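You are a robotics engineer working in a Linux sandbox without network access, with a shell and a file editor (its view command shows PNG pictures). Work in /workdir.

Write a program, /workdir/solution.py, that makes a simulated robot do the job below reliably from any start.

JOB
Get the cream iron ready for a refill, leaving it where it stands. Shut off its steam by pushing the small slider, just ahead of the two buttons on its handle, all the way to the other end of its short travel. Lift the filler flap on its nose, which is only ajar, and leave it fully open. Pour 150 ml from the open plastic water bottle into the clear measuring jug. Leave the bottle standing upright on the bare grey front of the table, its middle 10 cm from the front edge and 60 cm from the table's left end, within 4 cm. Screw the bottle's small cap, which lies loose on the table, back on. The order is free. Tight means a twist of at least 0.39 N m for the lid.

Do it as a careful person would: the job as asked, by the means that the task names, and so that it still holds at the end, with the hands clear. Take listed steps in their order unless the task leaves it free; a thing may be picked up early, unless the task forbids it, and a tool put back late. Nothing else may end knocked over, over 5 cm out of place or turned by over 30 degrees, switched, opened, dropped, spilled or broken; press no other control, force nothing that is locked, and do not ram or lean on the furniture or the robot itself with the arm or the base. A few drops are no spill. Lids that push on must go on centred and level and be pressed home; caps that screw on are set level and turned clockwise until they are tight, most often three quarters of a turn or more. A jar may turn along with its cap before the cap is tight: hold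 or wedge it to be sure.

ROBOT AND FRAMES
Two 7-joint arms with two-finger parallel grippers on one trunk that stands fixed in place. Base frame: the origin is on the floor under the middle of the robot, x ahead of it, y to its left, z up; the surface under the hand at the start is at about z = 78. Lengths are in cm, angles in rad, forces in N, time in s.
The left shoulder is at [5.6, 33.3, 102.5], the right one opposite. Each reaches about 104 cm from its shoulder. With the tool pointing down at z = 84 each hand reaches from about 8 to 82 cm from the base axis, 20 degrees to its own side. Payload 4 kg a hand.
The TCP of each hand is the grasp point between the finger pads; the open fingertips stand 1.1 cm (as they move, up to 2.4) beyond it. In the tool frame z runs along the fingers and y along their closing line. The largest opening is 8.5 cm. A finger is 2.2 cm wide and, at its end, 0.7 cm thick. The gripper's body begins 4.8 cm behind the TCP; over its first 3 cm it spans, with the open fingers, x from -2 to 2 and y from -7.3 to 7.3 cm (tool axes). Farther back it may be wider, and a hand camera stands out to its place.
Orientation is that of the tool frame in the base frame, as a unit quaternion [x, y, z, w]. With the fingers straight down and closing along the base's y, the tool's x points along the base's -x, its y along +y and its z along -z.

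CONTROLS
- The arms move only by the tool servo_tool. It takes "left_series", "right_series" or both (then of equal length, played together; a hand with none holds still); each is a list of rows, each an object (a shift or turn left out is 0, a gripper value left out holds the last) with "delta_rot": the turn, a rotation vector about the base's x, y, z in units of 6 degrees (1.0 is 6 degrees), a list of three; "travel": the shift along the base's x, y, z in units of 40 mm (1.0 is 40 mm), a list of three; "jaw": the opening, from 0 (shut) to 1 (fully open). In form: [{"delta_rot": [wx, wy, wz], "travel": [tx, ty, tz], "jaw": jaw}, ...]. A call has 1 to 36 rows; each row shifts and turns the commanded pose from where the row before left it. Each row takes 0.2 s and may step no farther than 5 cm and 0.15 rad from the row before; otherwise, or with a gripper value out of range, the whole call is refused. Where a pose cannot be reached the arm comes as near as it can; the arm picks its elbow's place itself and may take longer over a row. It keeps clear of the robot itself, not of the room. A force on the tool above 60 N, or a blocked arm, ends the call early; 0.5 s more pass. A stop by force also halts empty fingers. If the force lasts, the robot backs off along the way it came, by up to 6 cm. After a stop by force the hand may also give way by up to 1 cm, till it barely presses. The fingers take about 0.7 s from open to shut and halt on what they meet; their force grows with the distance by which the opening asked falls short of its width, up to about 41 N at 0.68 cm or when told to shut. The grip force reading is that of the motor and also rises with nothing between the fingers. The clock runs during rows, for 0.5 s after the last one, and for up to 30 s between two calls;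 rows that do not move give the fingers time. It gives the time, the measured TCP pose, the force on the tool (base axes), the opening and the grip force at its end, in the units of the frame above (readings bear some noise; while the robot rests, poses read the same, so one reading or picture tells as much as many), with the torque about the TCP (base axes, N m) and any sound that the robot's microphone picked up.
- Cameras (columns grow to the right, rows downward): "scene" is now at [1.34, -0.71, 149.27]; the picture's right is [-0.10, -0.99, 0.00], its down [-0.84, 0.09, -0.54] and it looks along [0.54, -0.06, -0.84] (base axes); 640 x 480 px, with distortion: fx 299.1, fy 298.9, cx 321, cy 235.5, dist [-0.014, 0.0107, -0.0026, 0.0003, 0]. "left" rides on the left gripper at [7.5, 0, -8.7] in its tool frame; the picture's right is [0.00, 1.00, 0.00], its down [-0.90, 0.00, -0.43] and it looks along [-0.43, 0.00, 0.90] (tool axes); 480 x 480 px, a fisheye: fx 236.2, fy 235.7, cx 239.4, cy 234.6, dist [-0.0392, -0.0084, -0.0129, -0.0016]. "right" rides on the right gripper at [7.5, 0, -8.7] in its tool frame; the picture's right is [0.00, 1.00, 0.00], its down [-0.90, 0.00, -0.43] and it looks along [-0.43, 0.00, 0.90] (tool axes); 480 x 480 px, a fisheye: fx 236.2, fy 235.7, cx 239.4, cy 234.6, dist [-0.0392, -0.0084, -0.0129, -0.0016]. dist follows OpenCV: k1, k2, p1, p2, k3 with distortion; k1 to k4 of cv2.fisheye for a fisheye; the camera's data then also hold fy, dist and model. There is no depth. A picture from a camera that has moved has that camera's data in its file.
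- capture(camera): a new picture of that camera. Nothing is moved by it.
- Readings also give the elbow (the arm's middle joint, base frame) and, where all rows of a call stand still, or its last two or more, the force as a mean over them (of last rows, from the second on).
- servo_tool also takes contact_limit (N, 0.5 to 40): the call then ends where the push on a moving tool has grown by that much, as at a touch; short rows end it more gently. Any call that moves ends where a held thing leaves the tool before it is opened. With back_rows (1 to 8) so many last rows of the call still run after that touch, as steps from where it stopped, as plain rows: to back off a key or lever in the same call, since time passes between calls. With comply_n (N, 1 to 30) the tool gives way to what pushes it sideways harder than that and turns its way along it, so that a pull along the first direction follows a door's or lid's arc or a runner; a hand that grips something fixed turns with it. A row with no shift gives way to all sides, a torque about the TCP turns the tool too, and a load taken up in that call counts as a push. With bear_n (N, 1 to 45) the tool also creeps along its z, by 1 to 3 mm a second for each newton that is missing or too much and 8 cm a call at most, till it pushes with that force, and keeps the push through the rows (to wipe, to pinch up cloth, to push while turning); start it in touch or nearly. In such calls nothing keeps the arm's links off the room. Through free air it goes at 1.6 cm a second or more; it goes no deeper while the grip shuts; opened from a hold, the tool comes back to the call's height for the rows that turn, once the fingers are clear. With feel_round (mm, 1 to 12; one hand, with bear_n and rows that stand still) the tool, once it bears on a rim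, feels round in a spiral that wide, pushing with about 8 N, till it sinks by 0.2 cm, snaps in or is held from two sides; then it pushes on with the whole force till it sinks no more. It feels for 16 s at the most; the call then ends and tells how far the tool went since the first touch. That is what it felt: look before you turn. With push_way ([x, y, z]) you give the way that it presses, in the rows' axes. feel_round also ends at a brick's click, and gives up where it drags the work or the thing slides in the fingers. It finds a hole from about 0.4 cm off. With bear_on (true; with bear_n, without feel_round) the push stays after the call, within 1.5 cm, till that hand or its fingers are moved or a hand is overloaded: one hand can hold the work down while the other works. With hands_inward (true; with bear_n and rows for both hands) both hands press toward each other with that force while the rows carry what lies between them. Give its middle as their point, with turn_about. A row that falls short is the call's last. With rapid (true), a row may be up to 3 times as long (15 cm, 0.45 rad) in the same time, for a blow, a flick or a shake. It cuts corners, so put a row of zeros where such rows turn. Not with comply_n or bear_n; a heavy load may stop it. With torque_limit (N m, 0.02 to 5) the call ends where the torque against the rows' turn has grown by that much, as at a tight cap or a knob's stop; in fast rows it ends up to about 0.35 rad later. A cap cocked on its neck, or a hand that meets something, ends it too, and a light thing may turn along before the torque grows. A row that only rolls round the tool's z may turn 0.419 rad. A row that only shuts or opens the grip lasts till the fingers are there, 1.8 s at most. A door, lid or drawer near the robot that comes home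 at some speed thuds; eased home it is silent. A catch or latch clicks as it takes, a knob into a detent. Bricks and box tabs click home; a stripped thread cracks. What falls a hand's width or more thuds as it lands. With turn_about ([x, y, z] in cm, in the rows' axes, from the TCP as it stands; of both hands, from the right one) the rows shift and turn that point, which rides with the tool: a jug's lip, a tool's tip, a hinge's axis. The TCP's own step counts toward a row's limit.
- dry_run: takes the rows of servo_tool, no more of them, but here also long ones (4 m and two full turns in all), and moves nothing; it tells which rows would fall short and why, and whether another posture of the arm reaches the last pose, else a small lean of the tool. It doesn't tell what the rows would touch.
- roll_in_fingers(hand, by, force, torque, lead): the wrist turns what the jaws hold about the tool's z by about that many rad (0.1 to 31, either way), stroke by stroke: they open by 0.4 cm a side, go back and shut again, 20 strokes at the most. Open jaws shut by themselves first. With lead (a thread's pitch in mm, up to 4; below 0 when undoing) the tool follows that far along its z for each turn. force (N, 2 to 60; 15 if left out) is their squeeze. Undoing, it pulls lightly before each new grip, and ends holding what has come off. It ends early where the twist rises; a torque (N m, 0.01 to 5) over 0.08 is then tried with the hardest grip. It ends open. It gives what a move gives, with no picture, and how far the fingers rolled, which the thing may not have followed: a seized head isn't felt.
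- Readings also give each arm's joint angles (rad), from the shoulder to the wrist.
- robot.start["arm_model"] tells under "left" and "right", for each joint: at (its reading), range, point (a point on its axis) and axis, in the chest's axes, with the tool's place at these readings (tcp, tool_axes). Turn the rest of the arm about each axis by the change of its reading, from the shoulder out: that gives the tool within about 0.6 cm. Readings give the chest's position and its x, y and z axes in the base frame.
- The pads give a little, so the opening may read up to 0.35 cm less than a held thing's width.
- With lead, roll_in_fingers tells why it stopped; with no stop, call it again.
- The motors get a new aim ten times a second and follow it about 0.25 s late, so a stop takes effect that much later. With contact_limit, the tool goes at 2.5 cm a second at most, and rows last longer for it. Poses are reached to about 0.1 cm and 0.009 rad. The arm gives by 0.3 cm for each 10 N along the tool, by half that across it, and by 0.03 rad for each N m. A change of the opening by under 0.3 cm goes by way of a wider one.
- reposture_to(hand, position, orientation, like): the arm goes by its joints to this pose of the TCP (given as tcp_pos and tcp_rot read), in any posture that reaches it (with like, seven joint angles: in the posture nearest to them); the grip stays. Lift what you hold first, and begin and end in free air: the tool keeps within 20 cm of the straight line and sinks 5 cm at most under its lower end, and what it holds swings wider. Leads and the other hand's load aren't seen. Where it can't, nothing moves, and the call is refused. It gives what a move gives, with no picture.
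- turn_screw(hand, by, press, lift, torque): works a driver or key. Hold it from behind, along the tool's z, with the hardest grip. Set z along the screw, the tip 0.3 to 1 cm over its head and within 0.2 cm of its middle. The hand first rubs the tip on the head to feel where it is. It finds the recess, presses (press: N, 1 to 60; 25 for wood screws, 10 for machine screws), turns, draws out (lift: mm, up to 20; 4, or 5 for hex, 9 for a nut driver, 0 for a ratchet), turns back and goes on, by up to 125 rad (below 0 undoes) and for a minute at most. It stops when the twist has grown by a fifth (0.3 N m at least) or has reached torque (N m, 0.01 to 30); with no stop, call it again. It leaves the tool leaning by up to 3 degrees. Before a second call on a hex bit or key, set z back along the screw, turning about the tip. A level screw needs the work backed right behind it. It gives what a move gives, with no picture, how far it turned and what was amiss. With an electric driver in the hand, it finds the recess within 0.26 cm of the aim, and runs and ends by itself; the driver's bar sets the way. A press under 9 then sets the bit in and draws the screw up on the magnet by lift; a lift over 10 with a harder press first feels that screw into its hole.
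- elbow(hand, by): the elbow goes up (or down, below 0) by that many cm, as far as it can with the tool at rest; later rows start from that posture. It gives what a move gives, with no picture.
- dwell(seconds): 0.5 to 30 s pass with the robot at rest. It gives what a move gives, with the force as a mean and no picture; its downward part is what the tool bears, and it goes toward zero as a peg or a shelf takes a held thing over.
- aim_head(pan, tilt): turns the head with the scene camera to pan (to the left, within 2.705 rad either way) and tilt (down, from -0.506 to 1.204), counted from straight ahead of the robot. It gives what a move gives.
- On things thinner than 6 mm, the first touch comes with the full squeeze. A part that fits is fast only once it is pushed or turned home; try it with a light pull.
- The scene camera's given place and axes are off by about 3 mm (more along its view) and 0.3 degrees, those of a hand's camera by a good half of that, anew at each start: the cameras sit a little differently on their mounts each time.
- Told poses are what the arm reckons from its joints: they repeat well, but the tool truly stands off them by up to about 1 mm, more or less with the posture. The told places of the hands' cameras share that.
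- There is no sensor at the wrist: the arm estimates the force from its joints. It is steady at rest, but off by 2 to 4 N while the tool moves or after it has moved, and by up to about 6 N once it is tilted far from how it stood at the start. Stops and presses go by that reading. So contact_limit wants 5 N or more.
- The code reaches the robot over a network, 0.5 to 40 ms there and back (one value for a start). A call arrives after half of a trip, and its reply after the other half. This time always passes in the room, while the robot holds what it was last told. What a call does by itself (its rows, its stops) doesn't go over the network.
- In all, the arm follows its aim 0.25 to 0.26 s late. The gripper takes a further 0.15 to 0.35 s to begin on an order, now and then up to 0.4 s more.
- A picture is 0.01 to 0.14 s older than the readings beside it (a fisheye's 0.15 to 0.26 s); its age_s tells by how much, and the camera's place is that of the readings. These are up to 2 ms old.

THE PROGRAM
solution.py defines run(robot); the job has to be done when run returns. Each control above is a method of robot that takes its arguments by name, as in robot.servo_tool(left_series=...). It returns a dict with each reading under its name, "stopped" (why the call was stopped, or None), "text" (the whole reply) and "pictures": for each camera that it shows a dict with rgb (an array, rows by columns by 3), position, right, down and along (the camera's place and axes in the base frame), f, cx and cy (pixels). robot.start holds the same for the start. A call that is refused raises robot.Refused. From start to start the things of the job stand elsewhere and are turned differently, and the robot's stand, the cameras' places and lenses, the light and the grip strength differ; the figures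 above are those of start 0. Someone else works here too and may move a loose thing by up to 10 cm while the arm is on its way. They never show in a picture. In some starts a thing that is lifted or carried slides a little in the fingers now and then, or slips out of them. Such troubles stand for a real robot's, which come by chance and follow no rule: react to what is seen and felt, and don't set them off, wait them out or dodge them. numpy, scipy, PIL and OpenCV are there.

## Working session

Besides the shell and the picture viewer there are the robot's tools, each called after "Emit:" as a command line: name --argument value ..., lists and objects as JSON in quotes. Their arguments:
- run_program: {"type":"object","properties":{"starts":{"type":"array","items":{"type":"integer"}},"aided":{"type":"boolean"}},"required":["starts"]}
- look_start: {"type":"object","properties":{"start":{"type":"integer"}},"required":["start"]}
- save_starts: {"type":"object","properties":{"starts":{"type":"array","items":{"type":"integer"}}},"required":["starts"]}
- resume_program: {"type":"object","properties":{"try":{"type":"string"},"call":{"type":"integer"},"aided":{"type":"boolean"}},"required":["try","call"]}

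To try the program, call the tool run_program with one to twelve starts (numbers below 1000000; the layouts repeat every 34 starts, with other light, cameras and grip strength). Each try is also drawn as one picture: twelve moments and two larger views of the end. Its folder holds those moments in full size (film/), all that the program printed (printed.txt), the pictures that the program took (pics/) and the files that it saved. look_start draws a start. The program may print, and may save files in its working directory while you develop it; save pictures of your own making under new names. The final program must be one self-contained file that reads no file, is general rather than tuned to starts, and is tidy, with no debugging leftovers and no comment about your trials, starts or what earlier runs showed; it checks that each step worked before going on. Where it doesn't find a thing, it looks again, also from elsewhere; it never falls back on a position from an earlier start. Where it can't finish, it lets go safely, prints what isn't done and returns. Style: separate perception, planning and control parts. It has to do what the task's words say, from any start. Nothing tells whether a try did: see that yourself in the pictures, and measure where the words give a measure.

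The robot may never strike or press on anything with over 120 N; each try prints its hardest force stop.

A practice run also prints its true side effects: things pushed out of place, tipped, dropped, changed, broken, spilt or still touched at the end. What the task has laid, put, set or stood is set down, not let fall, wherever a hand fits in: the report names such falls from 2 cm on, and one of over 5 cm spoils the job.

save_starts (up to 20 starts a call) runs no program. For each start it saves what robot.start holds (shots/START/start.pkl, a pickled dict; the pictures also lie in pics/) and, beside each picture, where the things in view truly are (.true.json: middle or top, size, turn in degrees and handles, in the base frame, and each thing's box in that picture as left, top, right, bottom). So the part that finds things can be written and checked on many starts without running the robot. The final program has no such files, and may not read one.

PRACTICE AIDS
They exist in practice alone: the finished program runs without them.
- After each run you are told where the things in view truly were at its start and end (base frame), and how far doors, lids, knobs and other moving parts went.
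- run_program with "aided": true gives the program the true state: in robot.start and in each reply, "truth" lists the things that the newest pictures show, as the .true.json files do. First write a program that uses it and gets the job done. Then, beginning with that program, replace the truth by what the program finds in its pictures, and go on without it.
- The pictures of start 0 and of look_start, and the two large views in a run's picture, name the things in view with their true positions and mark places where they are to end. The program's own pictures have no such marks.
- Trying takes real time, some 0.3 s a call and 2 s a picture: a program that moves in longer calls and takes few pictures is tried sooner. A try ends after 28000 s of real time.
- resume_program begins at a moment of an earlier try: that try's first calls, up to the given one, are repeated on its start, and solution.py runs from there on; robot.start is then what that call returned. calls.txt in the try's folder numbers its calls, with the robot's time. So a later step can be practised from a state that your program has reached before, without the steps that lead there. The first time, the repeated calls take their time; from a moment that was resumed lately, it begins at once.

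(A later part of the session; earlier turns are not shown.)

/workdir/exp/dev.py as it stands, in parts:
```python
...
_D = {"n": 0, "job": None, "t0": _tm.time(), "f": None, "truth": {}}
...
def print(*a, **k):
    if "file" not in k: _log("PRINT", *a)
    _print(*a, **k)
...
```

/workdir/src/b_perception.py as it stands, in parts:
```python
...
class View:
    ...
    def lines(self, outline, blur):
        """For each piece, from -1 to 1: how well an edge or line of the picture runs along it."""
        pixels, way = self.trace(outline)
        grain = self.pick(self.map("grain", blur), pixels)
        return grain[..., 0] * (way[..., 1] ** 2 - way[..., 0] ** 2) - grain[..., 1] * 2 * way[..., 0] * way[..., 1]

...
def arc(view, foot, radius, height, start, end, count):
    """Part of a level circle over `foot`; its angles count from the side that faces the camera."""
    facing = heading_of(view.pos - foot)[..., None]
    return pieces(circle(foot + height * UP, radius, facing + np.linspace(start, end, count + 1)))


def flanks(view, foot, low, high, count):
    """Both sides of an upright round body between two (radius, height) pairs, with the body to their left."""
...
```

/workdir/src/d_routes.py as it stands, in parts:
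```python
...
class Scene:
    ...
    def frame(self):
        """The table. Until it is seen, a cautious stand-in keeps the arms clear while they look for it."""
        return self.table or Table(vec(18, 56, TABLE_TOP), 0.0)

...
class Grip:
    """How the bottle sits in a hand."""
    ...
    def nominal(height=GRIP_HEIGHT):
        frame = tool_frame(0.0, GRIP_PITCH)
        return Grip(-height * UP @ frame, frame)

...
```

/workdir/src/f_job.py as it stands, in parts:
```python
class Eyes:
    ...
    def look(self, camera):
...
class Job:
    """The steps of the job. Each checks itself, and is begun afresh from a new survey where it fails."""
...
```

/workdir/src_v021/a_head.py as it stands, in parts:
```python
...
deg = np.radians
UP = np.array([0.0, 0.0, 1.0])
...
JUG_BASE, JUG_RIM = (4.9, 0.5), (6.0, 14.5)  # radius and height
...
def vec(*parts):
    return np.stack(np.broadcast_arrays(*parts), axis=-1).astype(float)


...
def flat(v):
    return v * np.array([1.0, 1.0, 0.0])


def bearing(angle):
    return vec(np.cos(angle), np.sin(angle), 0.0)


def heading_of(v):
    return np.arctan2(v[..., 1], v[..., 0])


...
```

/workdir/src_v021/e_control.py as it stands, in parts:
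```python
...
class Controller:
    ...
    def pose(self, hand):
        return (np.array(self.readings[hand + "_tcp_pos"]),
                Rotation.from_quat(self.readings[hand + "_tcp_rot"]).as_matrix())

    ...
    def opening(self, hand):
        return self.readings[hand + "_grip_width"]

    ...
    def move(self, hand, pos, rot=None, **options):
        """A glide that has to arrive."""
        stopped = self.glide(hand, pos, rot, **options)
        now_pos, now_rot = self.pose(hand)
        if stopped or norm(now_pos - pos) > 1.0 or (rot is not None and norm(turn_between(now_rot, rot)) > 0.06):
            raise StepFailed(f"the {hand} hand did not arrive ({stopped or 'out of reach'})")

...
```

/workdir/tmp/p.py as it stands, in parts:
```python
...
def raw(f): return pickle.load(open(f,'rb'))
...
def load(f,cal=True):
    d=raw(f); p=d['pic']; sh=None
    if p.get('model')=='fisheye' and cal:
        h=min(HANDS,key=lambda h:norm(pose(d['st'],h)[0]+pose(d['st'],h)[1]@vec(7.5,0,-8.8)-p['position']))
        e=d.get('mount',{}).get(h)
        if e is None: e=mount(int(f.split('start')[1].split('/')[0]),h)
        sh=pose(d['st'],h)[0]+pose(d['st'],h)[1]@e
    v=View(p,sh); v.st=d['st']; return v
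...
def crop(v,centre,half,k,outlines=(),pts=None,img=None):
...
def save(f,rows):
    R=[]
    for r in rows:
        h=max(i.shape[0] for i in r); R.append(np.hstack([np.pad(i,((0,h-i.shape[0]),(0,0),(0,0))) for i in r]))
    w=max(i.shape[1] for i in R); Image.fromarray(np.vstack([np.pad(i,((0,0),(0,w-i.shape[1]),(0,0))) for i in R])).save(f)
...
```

```bash
cd /workdir; cat mk.sh; ls exp; sed -n 333,345p src/f_job.py; cat src/c_plan.py | sed -n 1,200p
```

```text
#!/bin/bash
# mk.sh [extra files...] : builds solution.py
cd /workdir; cat src/*.py "$@" > solution.py; python3 -m pyflakes solution.py 2>/dev/null; python3 -c "compile(open('solution.py').read(),'solution.py','exec')"; wc -l solution.py
base.py
cam.py
dev.py
e1.py
e2.py
e3.py
e4.py
e5.py
e6.py
faults.py
hard.py
hide.py
kin.py
            if self.holds_bottle() and self.bottle_stand()[0][2] > TABLE_TOP + 0.25:
                with suppress(StepFailed):
                    self.check_grip()
                self.lower_bottle()
        finally:
            if self.bottle_hand:
                self.release_bottle()

    def at_goal(self):
        return norm(self.scene.bottle - self.scene.goal()) < 2.9

    def move_bottle(self):
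        plan = self.take_bottle(stand_stage)

# ======================================================================================
# Planning: arm model, obstacles, and a search over families of routes
# ======================================================================================

class ArmModel:
    """Kinematics of one arm, for many postures at once."""

    TURN_WEIGHT = 30.0

    def __init__(self, hand, model, chest_pos, chest_axes):
        self.hand = hand
        self.zero = np.array(model["at"])
        self.low, self.high = np.array(model["range"]).T
        self.points = np.array(model["point"]) @ chest_axes + chest_pos
        self.axes = unit(np.array(model["axis"]) @ chest_axes)
        self.tcp = np.array(model["tcp"]) @ chest_axes + chest_pos
        self.tool = Rotation.from_matrix((np.array(model["tool_axes"]) @ chest_axes).T).as_matrix()
        self.skew = np.cross(np.eye(3), self.axes[:, None, :])
        self.shoulder = self.points[1]

    def forward(self, postures):
        """TCP place, tool frame, and each joint's place and axis."""
        angle = (postures - self.zero)[..., None, None]
        turns = np.eye(3) + np.sin(angle) * self.skew + (1 - np.cos(angle)) * (self.skew @ self.skew)
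        rot, place = turns[:, 0], np.tile(self.points[0], (len(postures), 1))
        places, axes = [place], [rot @ self.axes[0]]
        for i in range(1, 7):
            place = place + rot @ (self.points[i] - self.points[i - 1])
            places.append(place)
            axes.append(rot @ self.axes[i])
            rot = rot @ turns[:, i]
        tcp = place + rot @ (self.tcp - self.points[6])
        return tcp, rot @ self.tool, np.stack(places, axis=1), np.stack(axes, axis=1)

    def solve(self, pos, rot, postures, rounds):
        """Least joint motion toward the poses, as the servo does it; tells which got there."""
        for _ in range(rounds):
            tcp, tool, places, axes = self.forward(postures)
            error = np.hstack([pos - tcp, self.TURN_WEIGHT * turn_between(tool, rot)])
            rates = np.concatenate([np.cross(axes, tcp[:, None] - places), self.TURN_WEIGHT * axes], axis=2)
            gram = np.swapaxes(rates, 1, 2) @ rates + np.eye(6)
            step = (rates @ np.linalg.solve(gram, error[..., None]))[..., 0]
            step *= np.minimum(1.0, 0.5 / (np.abs(step).max(axis=1) + 1e-9))[:, None]
            postures = np.clip(postures + step, self.low, self.high)
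        return postures, norm(error) < 0.5

    def strain(self, postures):
        """Cost of being near a joint's end or near full stretch."""
        margin = np.minimum(postures - self.low, self.high - postures)
        margin[:, 3] = np.minimum(margin[:, 3] + 0.1, postures[:, 3] - 0.15)
        cost = (np.maximum(0.0, 0.35 - margin) ** 2).sum(axis=1) * 100
        return np.where(margin.min(axis=1) < 0.06, np.inf, cost)

    def spheres(self, postures, opening=8.5, load=None):
        """Centres and radii of spheres that cover the arm, then the hand, then its load."""
        tcp, tool, places, _ = self.forward(postures)
        links = np.einsum("sj,njk->nsk", LINK_SPHERES[:, :3], places[:, [1, 3, 5]])
        side = opening / 2
        fingers = [(0, s * y, z, r) for s in (-1, 1) for y, z, r in
                   ((side + 0.3, 0.6, 1.3), (side + 1.0, -2.0, 1.7), (3.0 + side / 2, -5.5, 2.3))]
        carried = np.vstack([WRIST_SPHERES, fingers] + ([] if load is None else [load]))
        centres = tcp[:, None] + carried[:, :3] @ np.swapaxes(tool, 1, 2)
        return np.concatenate([links, centres], axis=1), np.r_[LINK_SPHERES[:, 3], carried[:, 3]]


# Weights of shoulder, elbow and wrist, and a radius.
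LINK_SPHERES = np.array([(1 - t, t, 0, 5.5) for t in (0.35, 0.55, 0.75)] + [(0, 1, 0, 7.5)]
                        + [(0, 1 - t, t, 5.0) for t in (0.25, 0.5, 0.75)] + [(0, 0, 1, 6.8)])
# Tool frame: x, y, z and a radius. The last two are the palm and the hand camera.
WRIST_SPHERES = np.array([(0, 0, -24, 4.6), (0, 0, -18, 4.6), (5.5, -2.5, -16, 3.0), (5.5, 2.5, -16, 3.0),
                          (0, 0, -13, 4.2), (0, 0, -8.5, 3.8), (8.2, 0, -10.2, 2.8)])
FIRST_HAND_SPHERE = len(LINK_SPHERES) + len(WRIST_SPHERES) - 2


def cylinder(centre, radius, top):
    def distance(points):
        out = norm(points[..., :2] - centre[:2]) - radius
        above = points[..., 2] - top
        return np.hypot(np.maximum(out, 0), np.maximum(above, 0)) + np.minimum(np.maximum(out, above), 0)
    return distance


def box(origin, heading, low, high):
    frame = rotation(heading * UP)

    def distance(points):
        local = (points - origin) @ frame
        out = np.maximum(np.array(low) - local, local - np.array(high))
        return norm(np.maximum(out, 0)) + np.minimum(out.max(axis=-1), 0)
    return distance


def balls(centres, radii):
    def distance(points):
        squared = (points ** 2).sum(-1)[..., None] - 2 * points @ centres.T + (centres ** 2).sum(-1)
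        return (np.sqrt(np.maximum(squared, 0)) - radii).min(axis=-1)
    return distance


@dataclass
class Leg:
    """One straight piece of a route, given by the pose at its end."""
    pos: np.ndarray
    rot: np.ndarray
    near: tuple = ()          # things that the hand and its load are meant to come close to
    opening: float = 8.5
    load: np.ndarray = None   # spheres in the tool frame
    gone: tuple = ()          # things that have left their place by then


@dataclass
class Plan:
    hand: str
    choice: dict
    parts: list       # the legs of each stage
    postures: list    # at the end of each leg
    cost: float


@dataclass
class Drafts:
    """Many plans for the first stages of a route."""
    cost: np.ndarray
    choices: np.ndarray
    postures: np.ndarray
    parent: np.ndarray    # which plan for one stage less each continues

    def __getitem__(self, rows):
        return Drafts(*(field[rows] for field in vars(self).values()))

    def __add__(self, other):
        return Drafts(*map(np.concatenate, zip(vars(self).values(), vars(other).values())))


class Planner:
    """Finds, for one arm among named obstacles, routes and ways between postures.

    A route is a list of stages. A stage is the ranges of its choices, and a function that turns the
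    leg before it and columns of choices into legs and a cost of its own.
    Routes begin at the present pose or above `clutter`, which covers all that may stand on the table;
    ways keep above it.
    """

    LEAST_GAP, GOOD_GAP = 0.8, 5.0
    FAILED = 1e4

    def __init__(self, arm, obstacles, clutter, posture, rng):
        self.arm, self.obstacles, self.clutter, self.posture, self.rng = arm, obstacles, clutter, posture, rng

    def gaps(self, postures, leg=Leg(None, None)):
        centres, radii = self.arm.spheres(postures, leg.opening, leg.load)
        gaps = np.full(centres.shape[:2], np.inf)
        for name, distance in self.obstacles:
            if name not in leg.gone:
                end = FIRST_HAND_SPHERE if name in leg.near else None
                gaps[:, :end] = np.minimum(gaps[:, :end], distance(centres[:, :end]) - radii[:end])
        return gaps

    def headroom(self, postures):
        centres, radii = self.arm.spheres(postures)
        return (self.clutter(centres) - radii).min(axis=1)

    def cost(self, postures, leg, least):
        gaps = self.gaps(postures, leg)
        cost = (np.maximum(0.0, self.GOOD_GAP - gaps) ** 2).sum(axis=1) * 0.3 + self.arm.strain(postures)
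        return np.where((gaps < least).any(axis=1), np.inf, cost)

    def trace(self, postures, legs, cost, tight):
        """The cost of following the legs from these postures, and the postures after each but the first.

        A failure costs more the sooner it comes.
        From a `tight` place, it is enough that the first leg gets no nearer to anything.
        """
        passed_by = np.empty((len(cost), 0, 7))
        live = np.flatnonzero(np.isfinite(cost))
        for index, (start, leg) in enumerate(zip(legs, legs[1:])):
            least = self.LEAST_GAP
            if tight and not index:
                least = np.minimum(self.gaps(postures[:1], leg) - 0.3, least)
            postures = postures.copy()
            shift, turn = leg.pos - start.pos, turn_between(start.rot, leg.rot)
            steps = int(max(norm(shift[live]).max(initial=0) / 3, norm(turn[live]).max(initial=0) / 0.2)) + 1
            worst = np.zeros(len(cost))
            for share in np.arange(1, steps + 1) / steps:
                if not len(live):
                    break
                moved, reached = self.arm.solve(start.pos[live] + share * shift[live],
                                                rotation(share * turn[live]) @ start.rot[live], postures[live], 3)
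                here = np.where(reached, self.cost(moved, leg, least), np.inf)
                passed = np.isfinite(here)
                failure = self.FAILED * (1 + len(legs) - index - share)
                cost[live] += np.where(passed, 0.5 * norm(moved - postures[live]), failure)
                postures[live] = moved
                live = live[passed]
                worst[live] = np.maximum(worst[live], here[passed])
            cost += worst
            passed_by = np.concatenate([passed_by, postures[:, None]], axis=1)
        return cost, passed_by
```

```bash
cd /workdir; cat > exp/drag1.py <<'E'

def run(robot):
    print(list(robot.start.keys()))
    job = _D["job"] = Job(robot); c = job.control; h = "left"
    job.eyes.mounts[h] = vec(7.63, 0.01, -8.97)
    job.eyes.look(h)
    for up in (0.7, 0.8, 1.5):
        c.move(h, c.pose(h)[0] + up * UP, speed=4)
        job.eyes.look(h)
        print(c.opening(h), [t for t in c.readings["truth"] if "bottle" in t["name"]])
    job.eyes.look("scene")
E
./mk.sh exp/dev.py exp/drag1.py
```

```text
2114 solution.py
```

Emit:
resume_program --try "022_start223" --call 61 --aided true

```text
start 223: the program ran to its end; ended at 91 s after 11 calls; force stops 0; side effects: water bottle is still touched; picture: runs/023_start223/film.png
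truly, at the start (base frame, cm): iron's filler flap middle [84.1, 3.9, 88.7], turned to 20.0 degrees (shut 0.0, open 100.0); water bottle middle [52.4, 11.8, 88.6], turned -86.0 degrees; measuring jug middle [50.1, -11.3, 85.2], turned 96.0 degrees; bare front of the table top [42.0, -6.0, 78.0], turned -90.0 degrees; lid middle [39.0, 22.0, 78.6], turned -90.0 degrees; iron's steam burst button middle [76.8, 1.5, 91.7], slid to -0.0 (shut 0.0, open 0.3); iron's heat dial middle [72.7, -1.5, 85.3], turned to 0.0 degrees (shut 0.0, open 270.0); iron's spray button middle [77.6, -0.3, 91.7], slid to -0.0 (shut 0.0, open 0.3); steam iron middle [75.0, -0.5, 85.1], turned 26.0 degrees
truly, at the end (base frame, cm): iron's steam slider middle [80.1, 2.0, 91.5], slid to 0.8 (shut 0.0, open 0.8); iron's filler flap middle [84.1, 3.9, 88.7], turned to 20.0 degrees (shut 0.0, open 100.0); water bottle middle [40.9, 3.6, 91.7], turned -92.0 degrees; measuring jug middle [50.1, -11.3, 85.2], turned 96.0 degrees; bare front of the table top [42.0, -6.0, 78.0], turned -90.0 degrees; lid middle [39.0, 22.0, 78.6], turned -90.0 degrees; iron's heat dial middle [72.7, -1.5, 85.3], turned to 0.0 degrees (shut 0.0, open 270.0); steam iron middle [75.0, -0.5, 85.1], turned 26.0 degrees; iron's steam burst button middle [76.8, 1.5, 91.7], slid to -0.0 (shut 0.0, open 0.3); iron's spray button middle [77.6, -0.3, 91.7], slid to -0.0 (shut 0.0, open 0.3); teal print dress middle [82.5, 13.6, 78.2], its own corners [[60.2, 49.4, 78.0], [59.5, -28.6, 78.0], [109.1, -28.4, 78.0], [89.5, 47.5, 78.0]], 100% lying open
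truly, parts that move: iron's filler flap turns from 0 (shut) to 100 (open) degrees: 20 at the start, 20 to 20 on the way, 20 at the end; iron's steam burst button slides from 0 (shut) to 3 (open) mm: -0 at the start, -0 to -0 on the way, -0 at the end; iron's heat dial turns from 0 (shut) to 270 (open) degrees: 0 at the start, 0 to 0 on the way, 0 at the end; iron's spray button slides from 0 (shut) to 3 (open) mm: -0 at the start, -0 to -0 on the way, -0 at the end; iron's steam slider slides from 0 (shut) to 8 (open) mm: 8 at the start, 8 to 8 on the way, 8 at the end
['stopped', 'text', 'clock', 'left_tcp_pos', 'left_tcp_rot', 'left_ft_force', 'left_moment', 'left_grip_width', 'left_gripper_force', 'left_joint angles', 'left_elbow', 'right_tcp_pos', 'right_tcp_rot', 'right_ft_force', 'right_moment', 'right_grip_width', 'right_gripper_force', 'right_joint angles', 'right_elbow', 'chest position', 'chest axes', 'head pan, tilt', 'taken', 'truth', 'pictures', 'arm_model']
6.32 [{'name': 'water bottle', 'centre': [40.9, 3.6, 89.4], 'size': [6.4, 6.4, 21.3], 'yaw': -93.0, 'tilt': 18, 'foot_top_z': [77.9, 100.9]}]
6.32 [{'name': 'water bottle', 'centre': [40.9, 3.7, 90.2], 'size': [6.4, 6.4, 21.3], 'yaw': -93.0, 'tilt': 18, 'foot_top_z': [78.7, 101.7]}]
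6.32 [{'name': 'water bottle', 'centre': [40.9, 3.6, 91.7], 'size': [6.4, 6.4, 21.3], 'yaw': -92.0, 'tilt': 18, 'foot_top_z': [80.2, 103.2]}]
```

```bash
cd /workdir; cat > tmp/t30.py <<'E'
exec(open('/workdir/tmp/p.py').read())
fs=sorted(glob.glob('/workdir/runs/023_start223/p*.pkl')); print(fs)
ims=[raw(f)['pic']['rgb'] for f in (fs[0],fs[3])]
v=load(fs[4]); ims.append(crop(v,vec(41,3,92),60,4))
save('/workdir/tmp/a.png',[ims])
for f in fs[:4]:
    d=raw(f); p,R=pose(d['st'],'left'); t=[t for t in d['st']['truth'] if 'bottle' in t['name']][0]
    print(p,(np.array(t['centre'])-p)@R@Grip.nominal().frame.T, np.degrees(heading_of(R[:,2])),d['st']['left_moment'],d['st']['left_ft_force'])
E
python3 tmp/t30.py
```

```text
['/workdir/runs/023_start223/p000_left.pkl', '/workdir/runs/023_start223/p001_left.pkl', '/workdir/runs/023_start223/p002_left.pkl', '/workdir/runs/023_start223/p003_left.pkl', '/workdir/runs/023_start223/p004_scene.pkl']
[40.63  2.47 90.89] [-1.08  0.33 -2.11] -86.46798840595625 [-0.28, -0.33, -0.37] [3.4, 1.3, -1.9]
[40.56  2.4  91.53] [-1.15  0.43 -2.14] -86.58551727076738 [-0.7, 0.01, -0.31] [0.8, 0.2, -8.8]
[40.56  2.51 92.31] [-1.14  0.43 -2.12] -86.58551727076738 [-0.61, -0.12, -0.2] [-0.2, -0.7, -8.2]
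[40.6   2.48 93.77] [-1.08  0.37 -2.08] -86.55957880100847 [-0.5, -0.03, -0.12] [-0.3, -0.1, -8.4]
```

View /workdir/tmp/a.png

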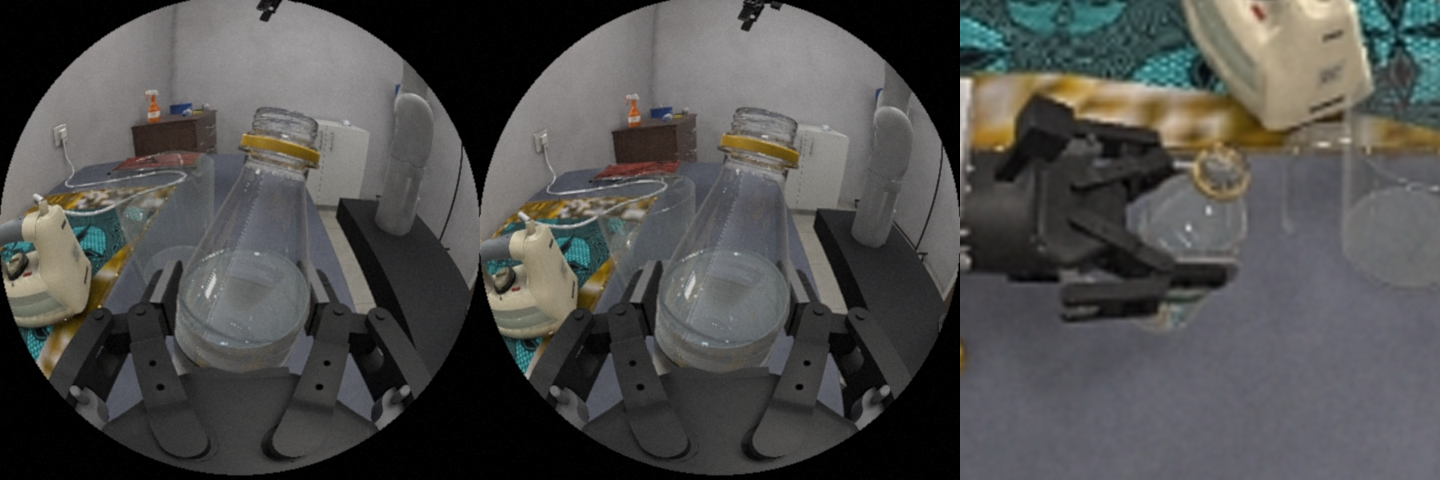

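```bash
cd /workdir; for s in 213 200 211 222 216; do echo "== $s"; grep -v "   leg " runs/022_start$s/log.txt | grep -A9 "FAULT hide" | grep -vE "repost|^--" | cut -c1-170; done
```

```text
== 213
[  92.9   187] FAULT hide jug
[  92.9   188] p029_scene blind<jug_moved<_jm2
[  92.9   189] p030_left blind<jug_moved<_jm2
[  92.9   190] p031_right blind<jug_moved<_jm2
[  92.9   190]    find_jug [ 25.   -44.48  78.  ] score 0.00/0.25 REJECTED
[  92.9   190]    find_jug [ 25.   -44.48  78.  ] score 0.00/0.42 REJECTED
[  92.9   190] PLAN right ['look_stage'] 500 0.1s (0, {'aside': -0.01, 'pitch': 1.19, 'distance': 52.97})
[  95.9   197] p032_right look_out<jug_moved<_jm2<approach_jug
[  95.9   197] PLAN right ['park_stage'] 500 0.1s (0, {'heading': -0.1})
[ 150.5   307] FAULT hide jug
[ 150.5   309] p044_scene blind<jug_moved<_jm2
[ 150.5   310] p045_left blind<jug_moved<_jm2
[ 150.5   311] p046_right blind<jug_moved<_jm2
[ 150.5   311]    find_jug [ 24.94 -44.41  78.  ] score 0.00/0.25 REJECTED
[ 150.5   311]    find_jug [ 24.94 -44.41  78.  ] score 0.00/0.42 REJECTED
[ 150.5   311] PLAN right ['look_stage'] 500 0.1s (0, {'aside': -0.03, 'pitch': 1.15, 'distance': 53.73})
[ 153.3   317] p047_right look_out<jug_moved<_jm2<approach_jug
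[ 153.3   317] PLAN right ['park_stage'] 500 0.1s (0, {'heading': -0.1})
== 200
[ 132.2   306] FAULT hide jug
[ 132.2   307] p029_scene blind<jug_moved<_jm2
[ 132.2   309] p030_left blind<jug_moved<_jm2
[ 132.2   309] p031_right blind<jug_moved<_jm2
[ 132.2   309]    find_jug [ 14.44 -43.36  78.  ] score 0.00/0.25 REJECTED
[ 132.2   310]    find_jug [ 14.44 -43.36  78.  ] score 0.00/0.42 REJECTED
[ 132.2   310] PLAN right ['look_stage'] 500 0.1s (0, {'aside': -0.0, 'pitch': 1.28, 'distance': 51.0})
[ 135.0   317] p032_right look_out<jug_moved<_jm2<approach_jug
[ 135.0   317] PLAN right ['park_stage'] 500 0.1s (0, {'heading': -0.1})
[ 142.3   348] FAULT hide jug
[ 142.3   350] p034_scene blind<jug_moved<_jm2
[ 142.3   352] p035_left blind<jug_moved<_jm2
[ 142.3   354] p036_right blind<jug_moved<_jm2
[ 142.3   354]    find_jug [ 14.44 -43.36  78.  ] score 0.00/0.25 REJECTED
[ 142.3   354]    find_jug [ 14.44 -43.36  78.  ] score 0.00/0.42 REJECTED
[ 142.3   354] PLAN right ['look_stage'] 500 0.1s (0, {'aside': 0.06, 'pitch': 1.02, 'distance': 50.87})
[ 145.8   376] p037_right look_out<jug_moved<_jm2<tip_bottle
[ 145.8   376] PLAN right ['park_stage'] 500 0.1s (0, {'heading': 0.0})
== 211
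[  93.9   182] FAULT hide jug
[  93.9   183] p029_scene blind<jug_moved<_jm2
[  93.9   184] p030_left blind<jug_moved<_jm2
[  93.9   185] p031_right blind<jug_moved<_jm2
[  93.9   185]    find_jug [ 17.19 -39.5   78.  ] score 0.00/0.25 REJECTED
[  93.9   185]    find_jug [ 17.19 -39.5   78.  ] score 0.00/0.42 REJECTED
[  93.9   185] PLAN left ['look_stage'] 500 0.1s (1, {'aside': -0.05, 'pitch': 0.92, 'distance': 53.19})
[  98.2   193] p032_left look_out<jug_moved<_jm2<approach_jug
[  98.2   193] PLAN left ['park_stage'] 500 0.1s (1, {'heading': 0.09})
[ 106.6   225] FAULT hide jug
[ 106.6   227] p034_scene blind<jug_moved<_jm2
[ 106.6   229] p035_left blind<jug_moved<_jm2
[ 106.6   231] p036_right blind<jug_moved<_jm2
[ 106.6   231]    find_jug [ 17.19 -39.5   78.  ] score 0.00/0.25 REJECTED
[ 106.6   231]    find_jug [ 17.19 -39.5   78.  ] score 0.00/0.42 REJECTED
[ 106.6   231] PLAN left ['look_stage'] 500 0.1s (1, {'aside': -0.06, 'pitch': 1.06, 'distance': 46.11})
[ 112.4   267] p037_left look_out<jug_moved<_jm2<tip_bottle
== 222
[ 111.5   210] FAULT hide jug
[ 111.5   211] p030_scene blind<jug_moved<_jm2
[ 111.5   212] p031_left blind<jug_moved<_jm2
[ 111.5   214] p032_right blind<jug_moved<_jm2
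[ 111.5   214]    find_jug [ 26.56 -69.74  78.  ] score 0.00/0.25 REJECTED
[ 111.5   214]    find_jug [ 26.56 -69.74  78.  ] score 0.00/0.42 REJECTED
[ 111.5   214] PLAN left ['look_stage'] 500 0.2s (1, {'aside': -0.16, 'pitch': 0.88, 'distance': 43.75})
[ 118.8   231] p033_left look_out<jug_moved<_jm2<approach_jug
[ 130.6   268] FAULT hide jug
[ 130.6   270] p035_scene blind<jug_moved<_jm2
[ 130.6   272] p036_left blind<jug_moved<_jm2
[ 130.6   273] p037_right blind<jug_moved<_jm2
[ 130.6   274]    find_jug [ 26.56 -69.74  78.  ] score 0.00/0.25 REJECTED
[ 130.6   274]    find_jug [ 26.56 -69.74  78.  ] score 0.00/0.42 REJECTED
[ 130.6   274] PLAN left ['look_stage'] 500 0.1s (3, {'aside': -0.53, 'pitch': 0.37, 'distance': 53.48})
[ 139.2   325] p038_left look_out<jug_moved<_jm2<tip_bottle
== 216
[ 111.9   236] FAULT hide jug
[ 111.9   237] p029_scene blind<jug_moved<_jm2
[ 111.9   238] p030_left blind<jug_moved<_jm2
[ 111.9   239] p031_right blind<jug_moved<_jm2
[ 111.9   239]    find_jug [ 20.31 -48.58  78.  ] score 0.00/0.25 REJECTED
[ 111.9   239]    find_jug [ 20.31 -48.58  78.  ] score 0.00/0.42 REJECTED
[ 111.9   240] PLAN left ['look_stage'] 500 0.2s (1, {'aside': -0.05, 'pitch': 0.83, 'distance': 52.67})
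[ 118.1   257] p032_left look_out<jug_moved<_jm2<approach_jug
[ 127.8   294] FAULT hide jug
[ 127.8   296] p034_scene blind<jug_moved<_jm2
[ 127.8   298] p035_left blind<jug_moved<_jm2
[ 127.8   300] p036_right blind<jug_moved<_jm2
[ 127.8   300]    find_jug [ 20.31 -48.58  78.  ] score 0.00/0.25 REJECTED
[ 127.8   300]    find_jug [ 20.31 -48.58  78.  ] score 0.00/0.42 REJECTED
[ 127.8   300] PLAN left ['look_stage'] 500 0.1s (1, {'aside': -0.06, 'pitch': 0.92, 'distance': 52.34})
[ 133.1   330] p037_left look_out<jug_moved<_jm2<tip_bottle
```

```bash
cd /workdir; for s in 213 200 211 222 216; do echo "== $s"; grep -v "   leg " runs/022_start$s/log.txt | grep -A8 "look_out<jug_moved" | grep -E "find_jug|PRINT|look_out" | cut -c1-170; done; cat > tmp/t30.py <<'E'
exec(open('/workdir/tmp/p.py').read())
fs=[f'/workdir/runs/022_start{s}/p{n}.pkl' for s,n in ((213,'032_right'),(213,'047_right'),(200,'032_right'),(200,'037_right'),(211,'032_left'),(211,'037_left'))]
ims=[raw(f)['pic']['rgb'] for f in fs]
save('/workdir/tmp/a.png',[ims[:3],ims[3:]])
E
python3 tmp/t30.py
```

```text
== 213
[  95.9   197] p032_right look_out<jug_moved<_jm2<approach_jug
[  97.6   200]    find_jug [ 50.38 -35.85  78.  ] score 0.36/0.25 
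[  97.6   200]    find_jug [ 50.38 -35.85  78.  ] score 0.36/0.42 REJECTED
[  97.6   200] PRINT While pouring the water: the jug is not seen.
[ 153.3   317] p047_right look_out<jug_moved<_jm2<approach_jug
[ 154.8   321]    find_jug [ 49.81 -36.29  78.  ] score 0.33/0.25 
[ 154.8   321]    find_jug [ 49.81 -36.29  78.  ] score 0.33/0.42 REJECTED
[ 154.8   321] PRINT While pouring the water: the jug is not seen.
== 200
[ 135.0   317] p032_right look_out<jug_moved<_jm2<approach_jug
[ 136.7   321]    find_jug [ 30.38 -28.05  78.  ] score 0.66/0.25 
[ 145.8   376] p037_right look_out<jug_moved<_jm2<tip_bottle
[ 148.1   388]    find_jug [ 36.69 -17.86  78.  ] score 0.36/0.25 
[ 148.1   388]    find_jug [ 36.69 -17.86  78.  ] score 0.36/0.42 REJECTED
[ 155.2   431] PRINT While pouring the water: the jug is not seen.
== 211
[  98.2   193] p032_left look_out<jug_moved<_jm2<approach_jug
[ 101.0   199]    find_jug [ 33.   -23.88  78.  ] score 0.55/0.25 
[ 112.4   267] p037_left look_out<jug_moved<_jm2<tip_bottle
[ 115.1   284]    find_jug [ 45. -29.  78.] score 0.26/0.25 
[ 115.1   284]    find_jug [ 45. -29.  78.] score 0.26/0.42 REJECTED
[ 121.3   324] PRINT While pouring the water: the jug is not seen.
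== 222
[ 103.2   193] p028_left look_out<jug_moved<_jm2<approach_jug
[ 108.2   202]    find_jug [ 42.38 -54.61  78.  ] score 0.68/0.25 
[ 118.8   231] p033_left look_out<jug_moved<_jm2<approach_jug
[ 125.0   245]    find_jug [ 42.56 -54.49  78.  ] score 0.73/0.25 
[ 139.2   325] p038_left look_out<jug_moved<_jm2<tip_bottle
[ 145.1   360]    find_jug [ 42.69 -54.61  78.  ] score 0.58/0.25 
[ 180.4   648] p045_left look_out<jug_moved<_jm2<tip_bottle
[ 186.8   665]    find_jug [ 42.38 -55.05  78.  ] score 0.60/0.25 
== 216
[ 118.1   257] p032_left look_out<jug_moved<_jm2<approach_jug
[ 122.0   266]    find_jug [ 35.81 -33.08  78.  ] score 0.78/0.25 
[ 133.1   330] p037_left look_out<jug_moved<_jm2<tip_bottle
[ 137.0   356]    find_jug [ 36.   -33.14  78.  ] score 0.71/0.25 
```

View /workdir/tmp/a.png

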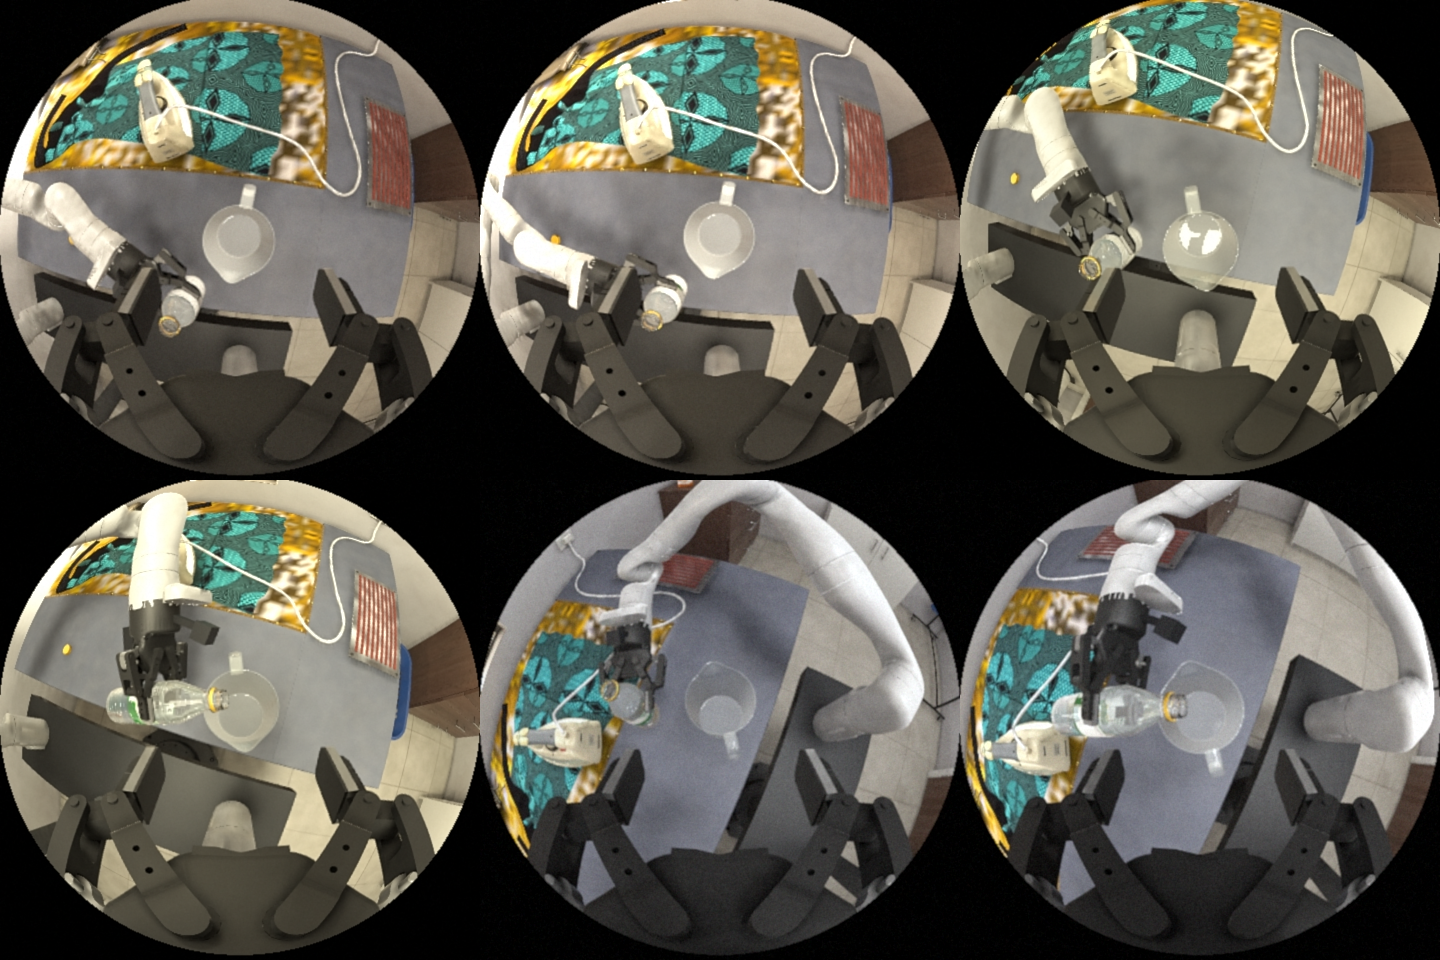

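```bash
cd /workdir; cat > tmp/t30.py <<'E'
exec(open('/workdir/tmp/p.py').read())
fs=[f'/workdir/runs/022_start{s}/p{n}.pkl' for s,n in ((213,'032_right'),(213,'047_right'),(200,'032_right'),(200,'037_right'),(211,'032_left'),(211,'037_left'))]
ims=[]
for f in fs:
    v=load(f); t=[t for t in v.st['truth'] if t['name']=='measuring jug'][0]; J=flat(np.array(t['centre']))+78*UP-1.5*bearing(deg(t['yaw']))
    feet=J[None]
    parts=(arc(v, feet, JUG_RIM[0] - 0.1, JUG_RIM[1], -np.pi, np.pi, 20), arc(v, feet, *JUG_BASE, -np.pi, np.pi, 16), flanks(v, feet, JUG_BASE, JUG_RIM, 6))
    print(J,v.pos,[[round(float(v.lines(o,b).mean()),2) for o in parts] for b in (1.0,2.0)])
    ims.append(crop(v,J+7*UP,55,4,parts))
save('/workdir/tmp/a.png',[ims[:3],ims[3:]])
E
python3 tmp/t30.py
```

```text
[ 40.41 -28.77  78.  ] [ 43.93 -28.63 131.13] [[0.67, 0.59, -0.68], [0.69, 0.51, -0.62]]
[ 40.41 -28.77  78.  ] [ 42.04 -28.86 131.96] [[0.61, 0.66, -0.69], [0.65, 0.55, -0.73]]
[ 29.92 -27.99  78.  ] [ 37.58 -25.94 128.79] [[0.65, 0.7, 0.07], [0.64, 0.61, 0.19]]
[ 29.92 -27.99  78.  ] [ 25.09 -29.13 129.01] [[0.73, 0.5, -0.46], [0.64, 0.43, -0.47]]
[ 32.68 -23.71  78.  ] [ 28.77 -14.02 130.58] [[0.55, 0.51, 0.49], [0.47, 0.45, 0.39]]
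[ 32.68 -23.71  78.  ] [ 31.73 -21.23 124.44] [[0.47, 0.32, -0.14], [0.43, 0.19, -0.19]]
```

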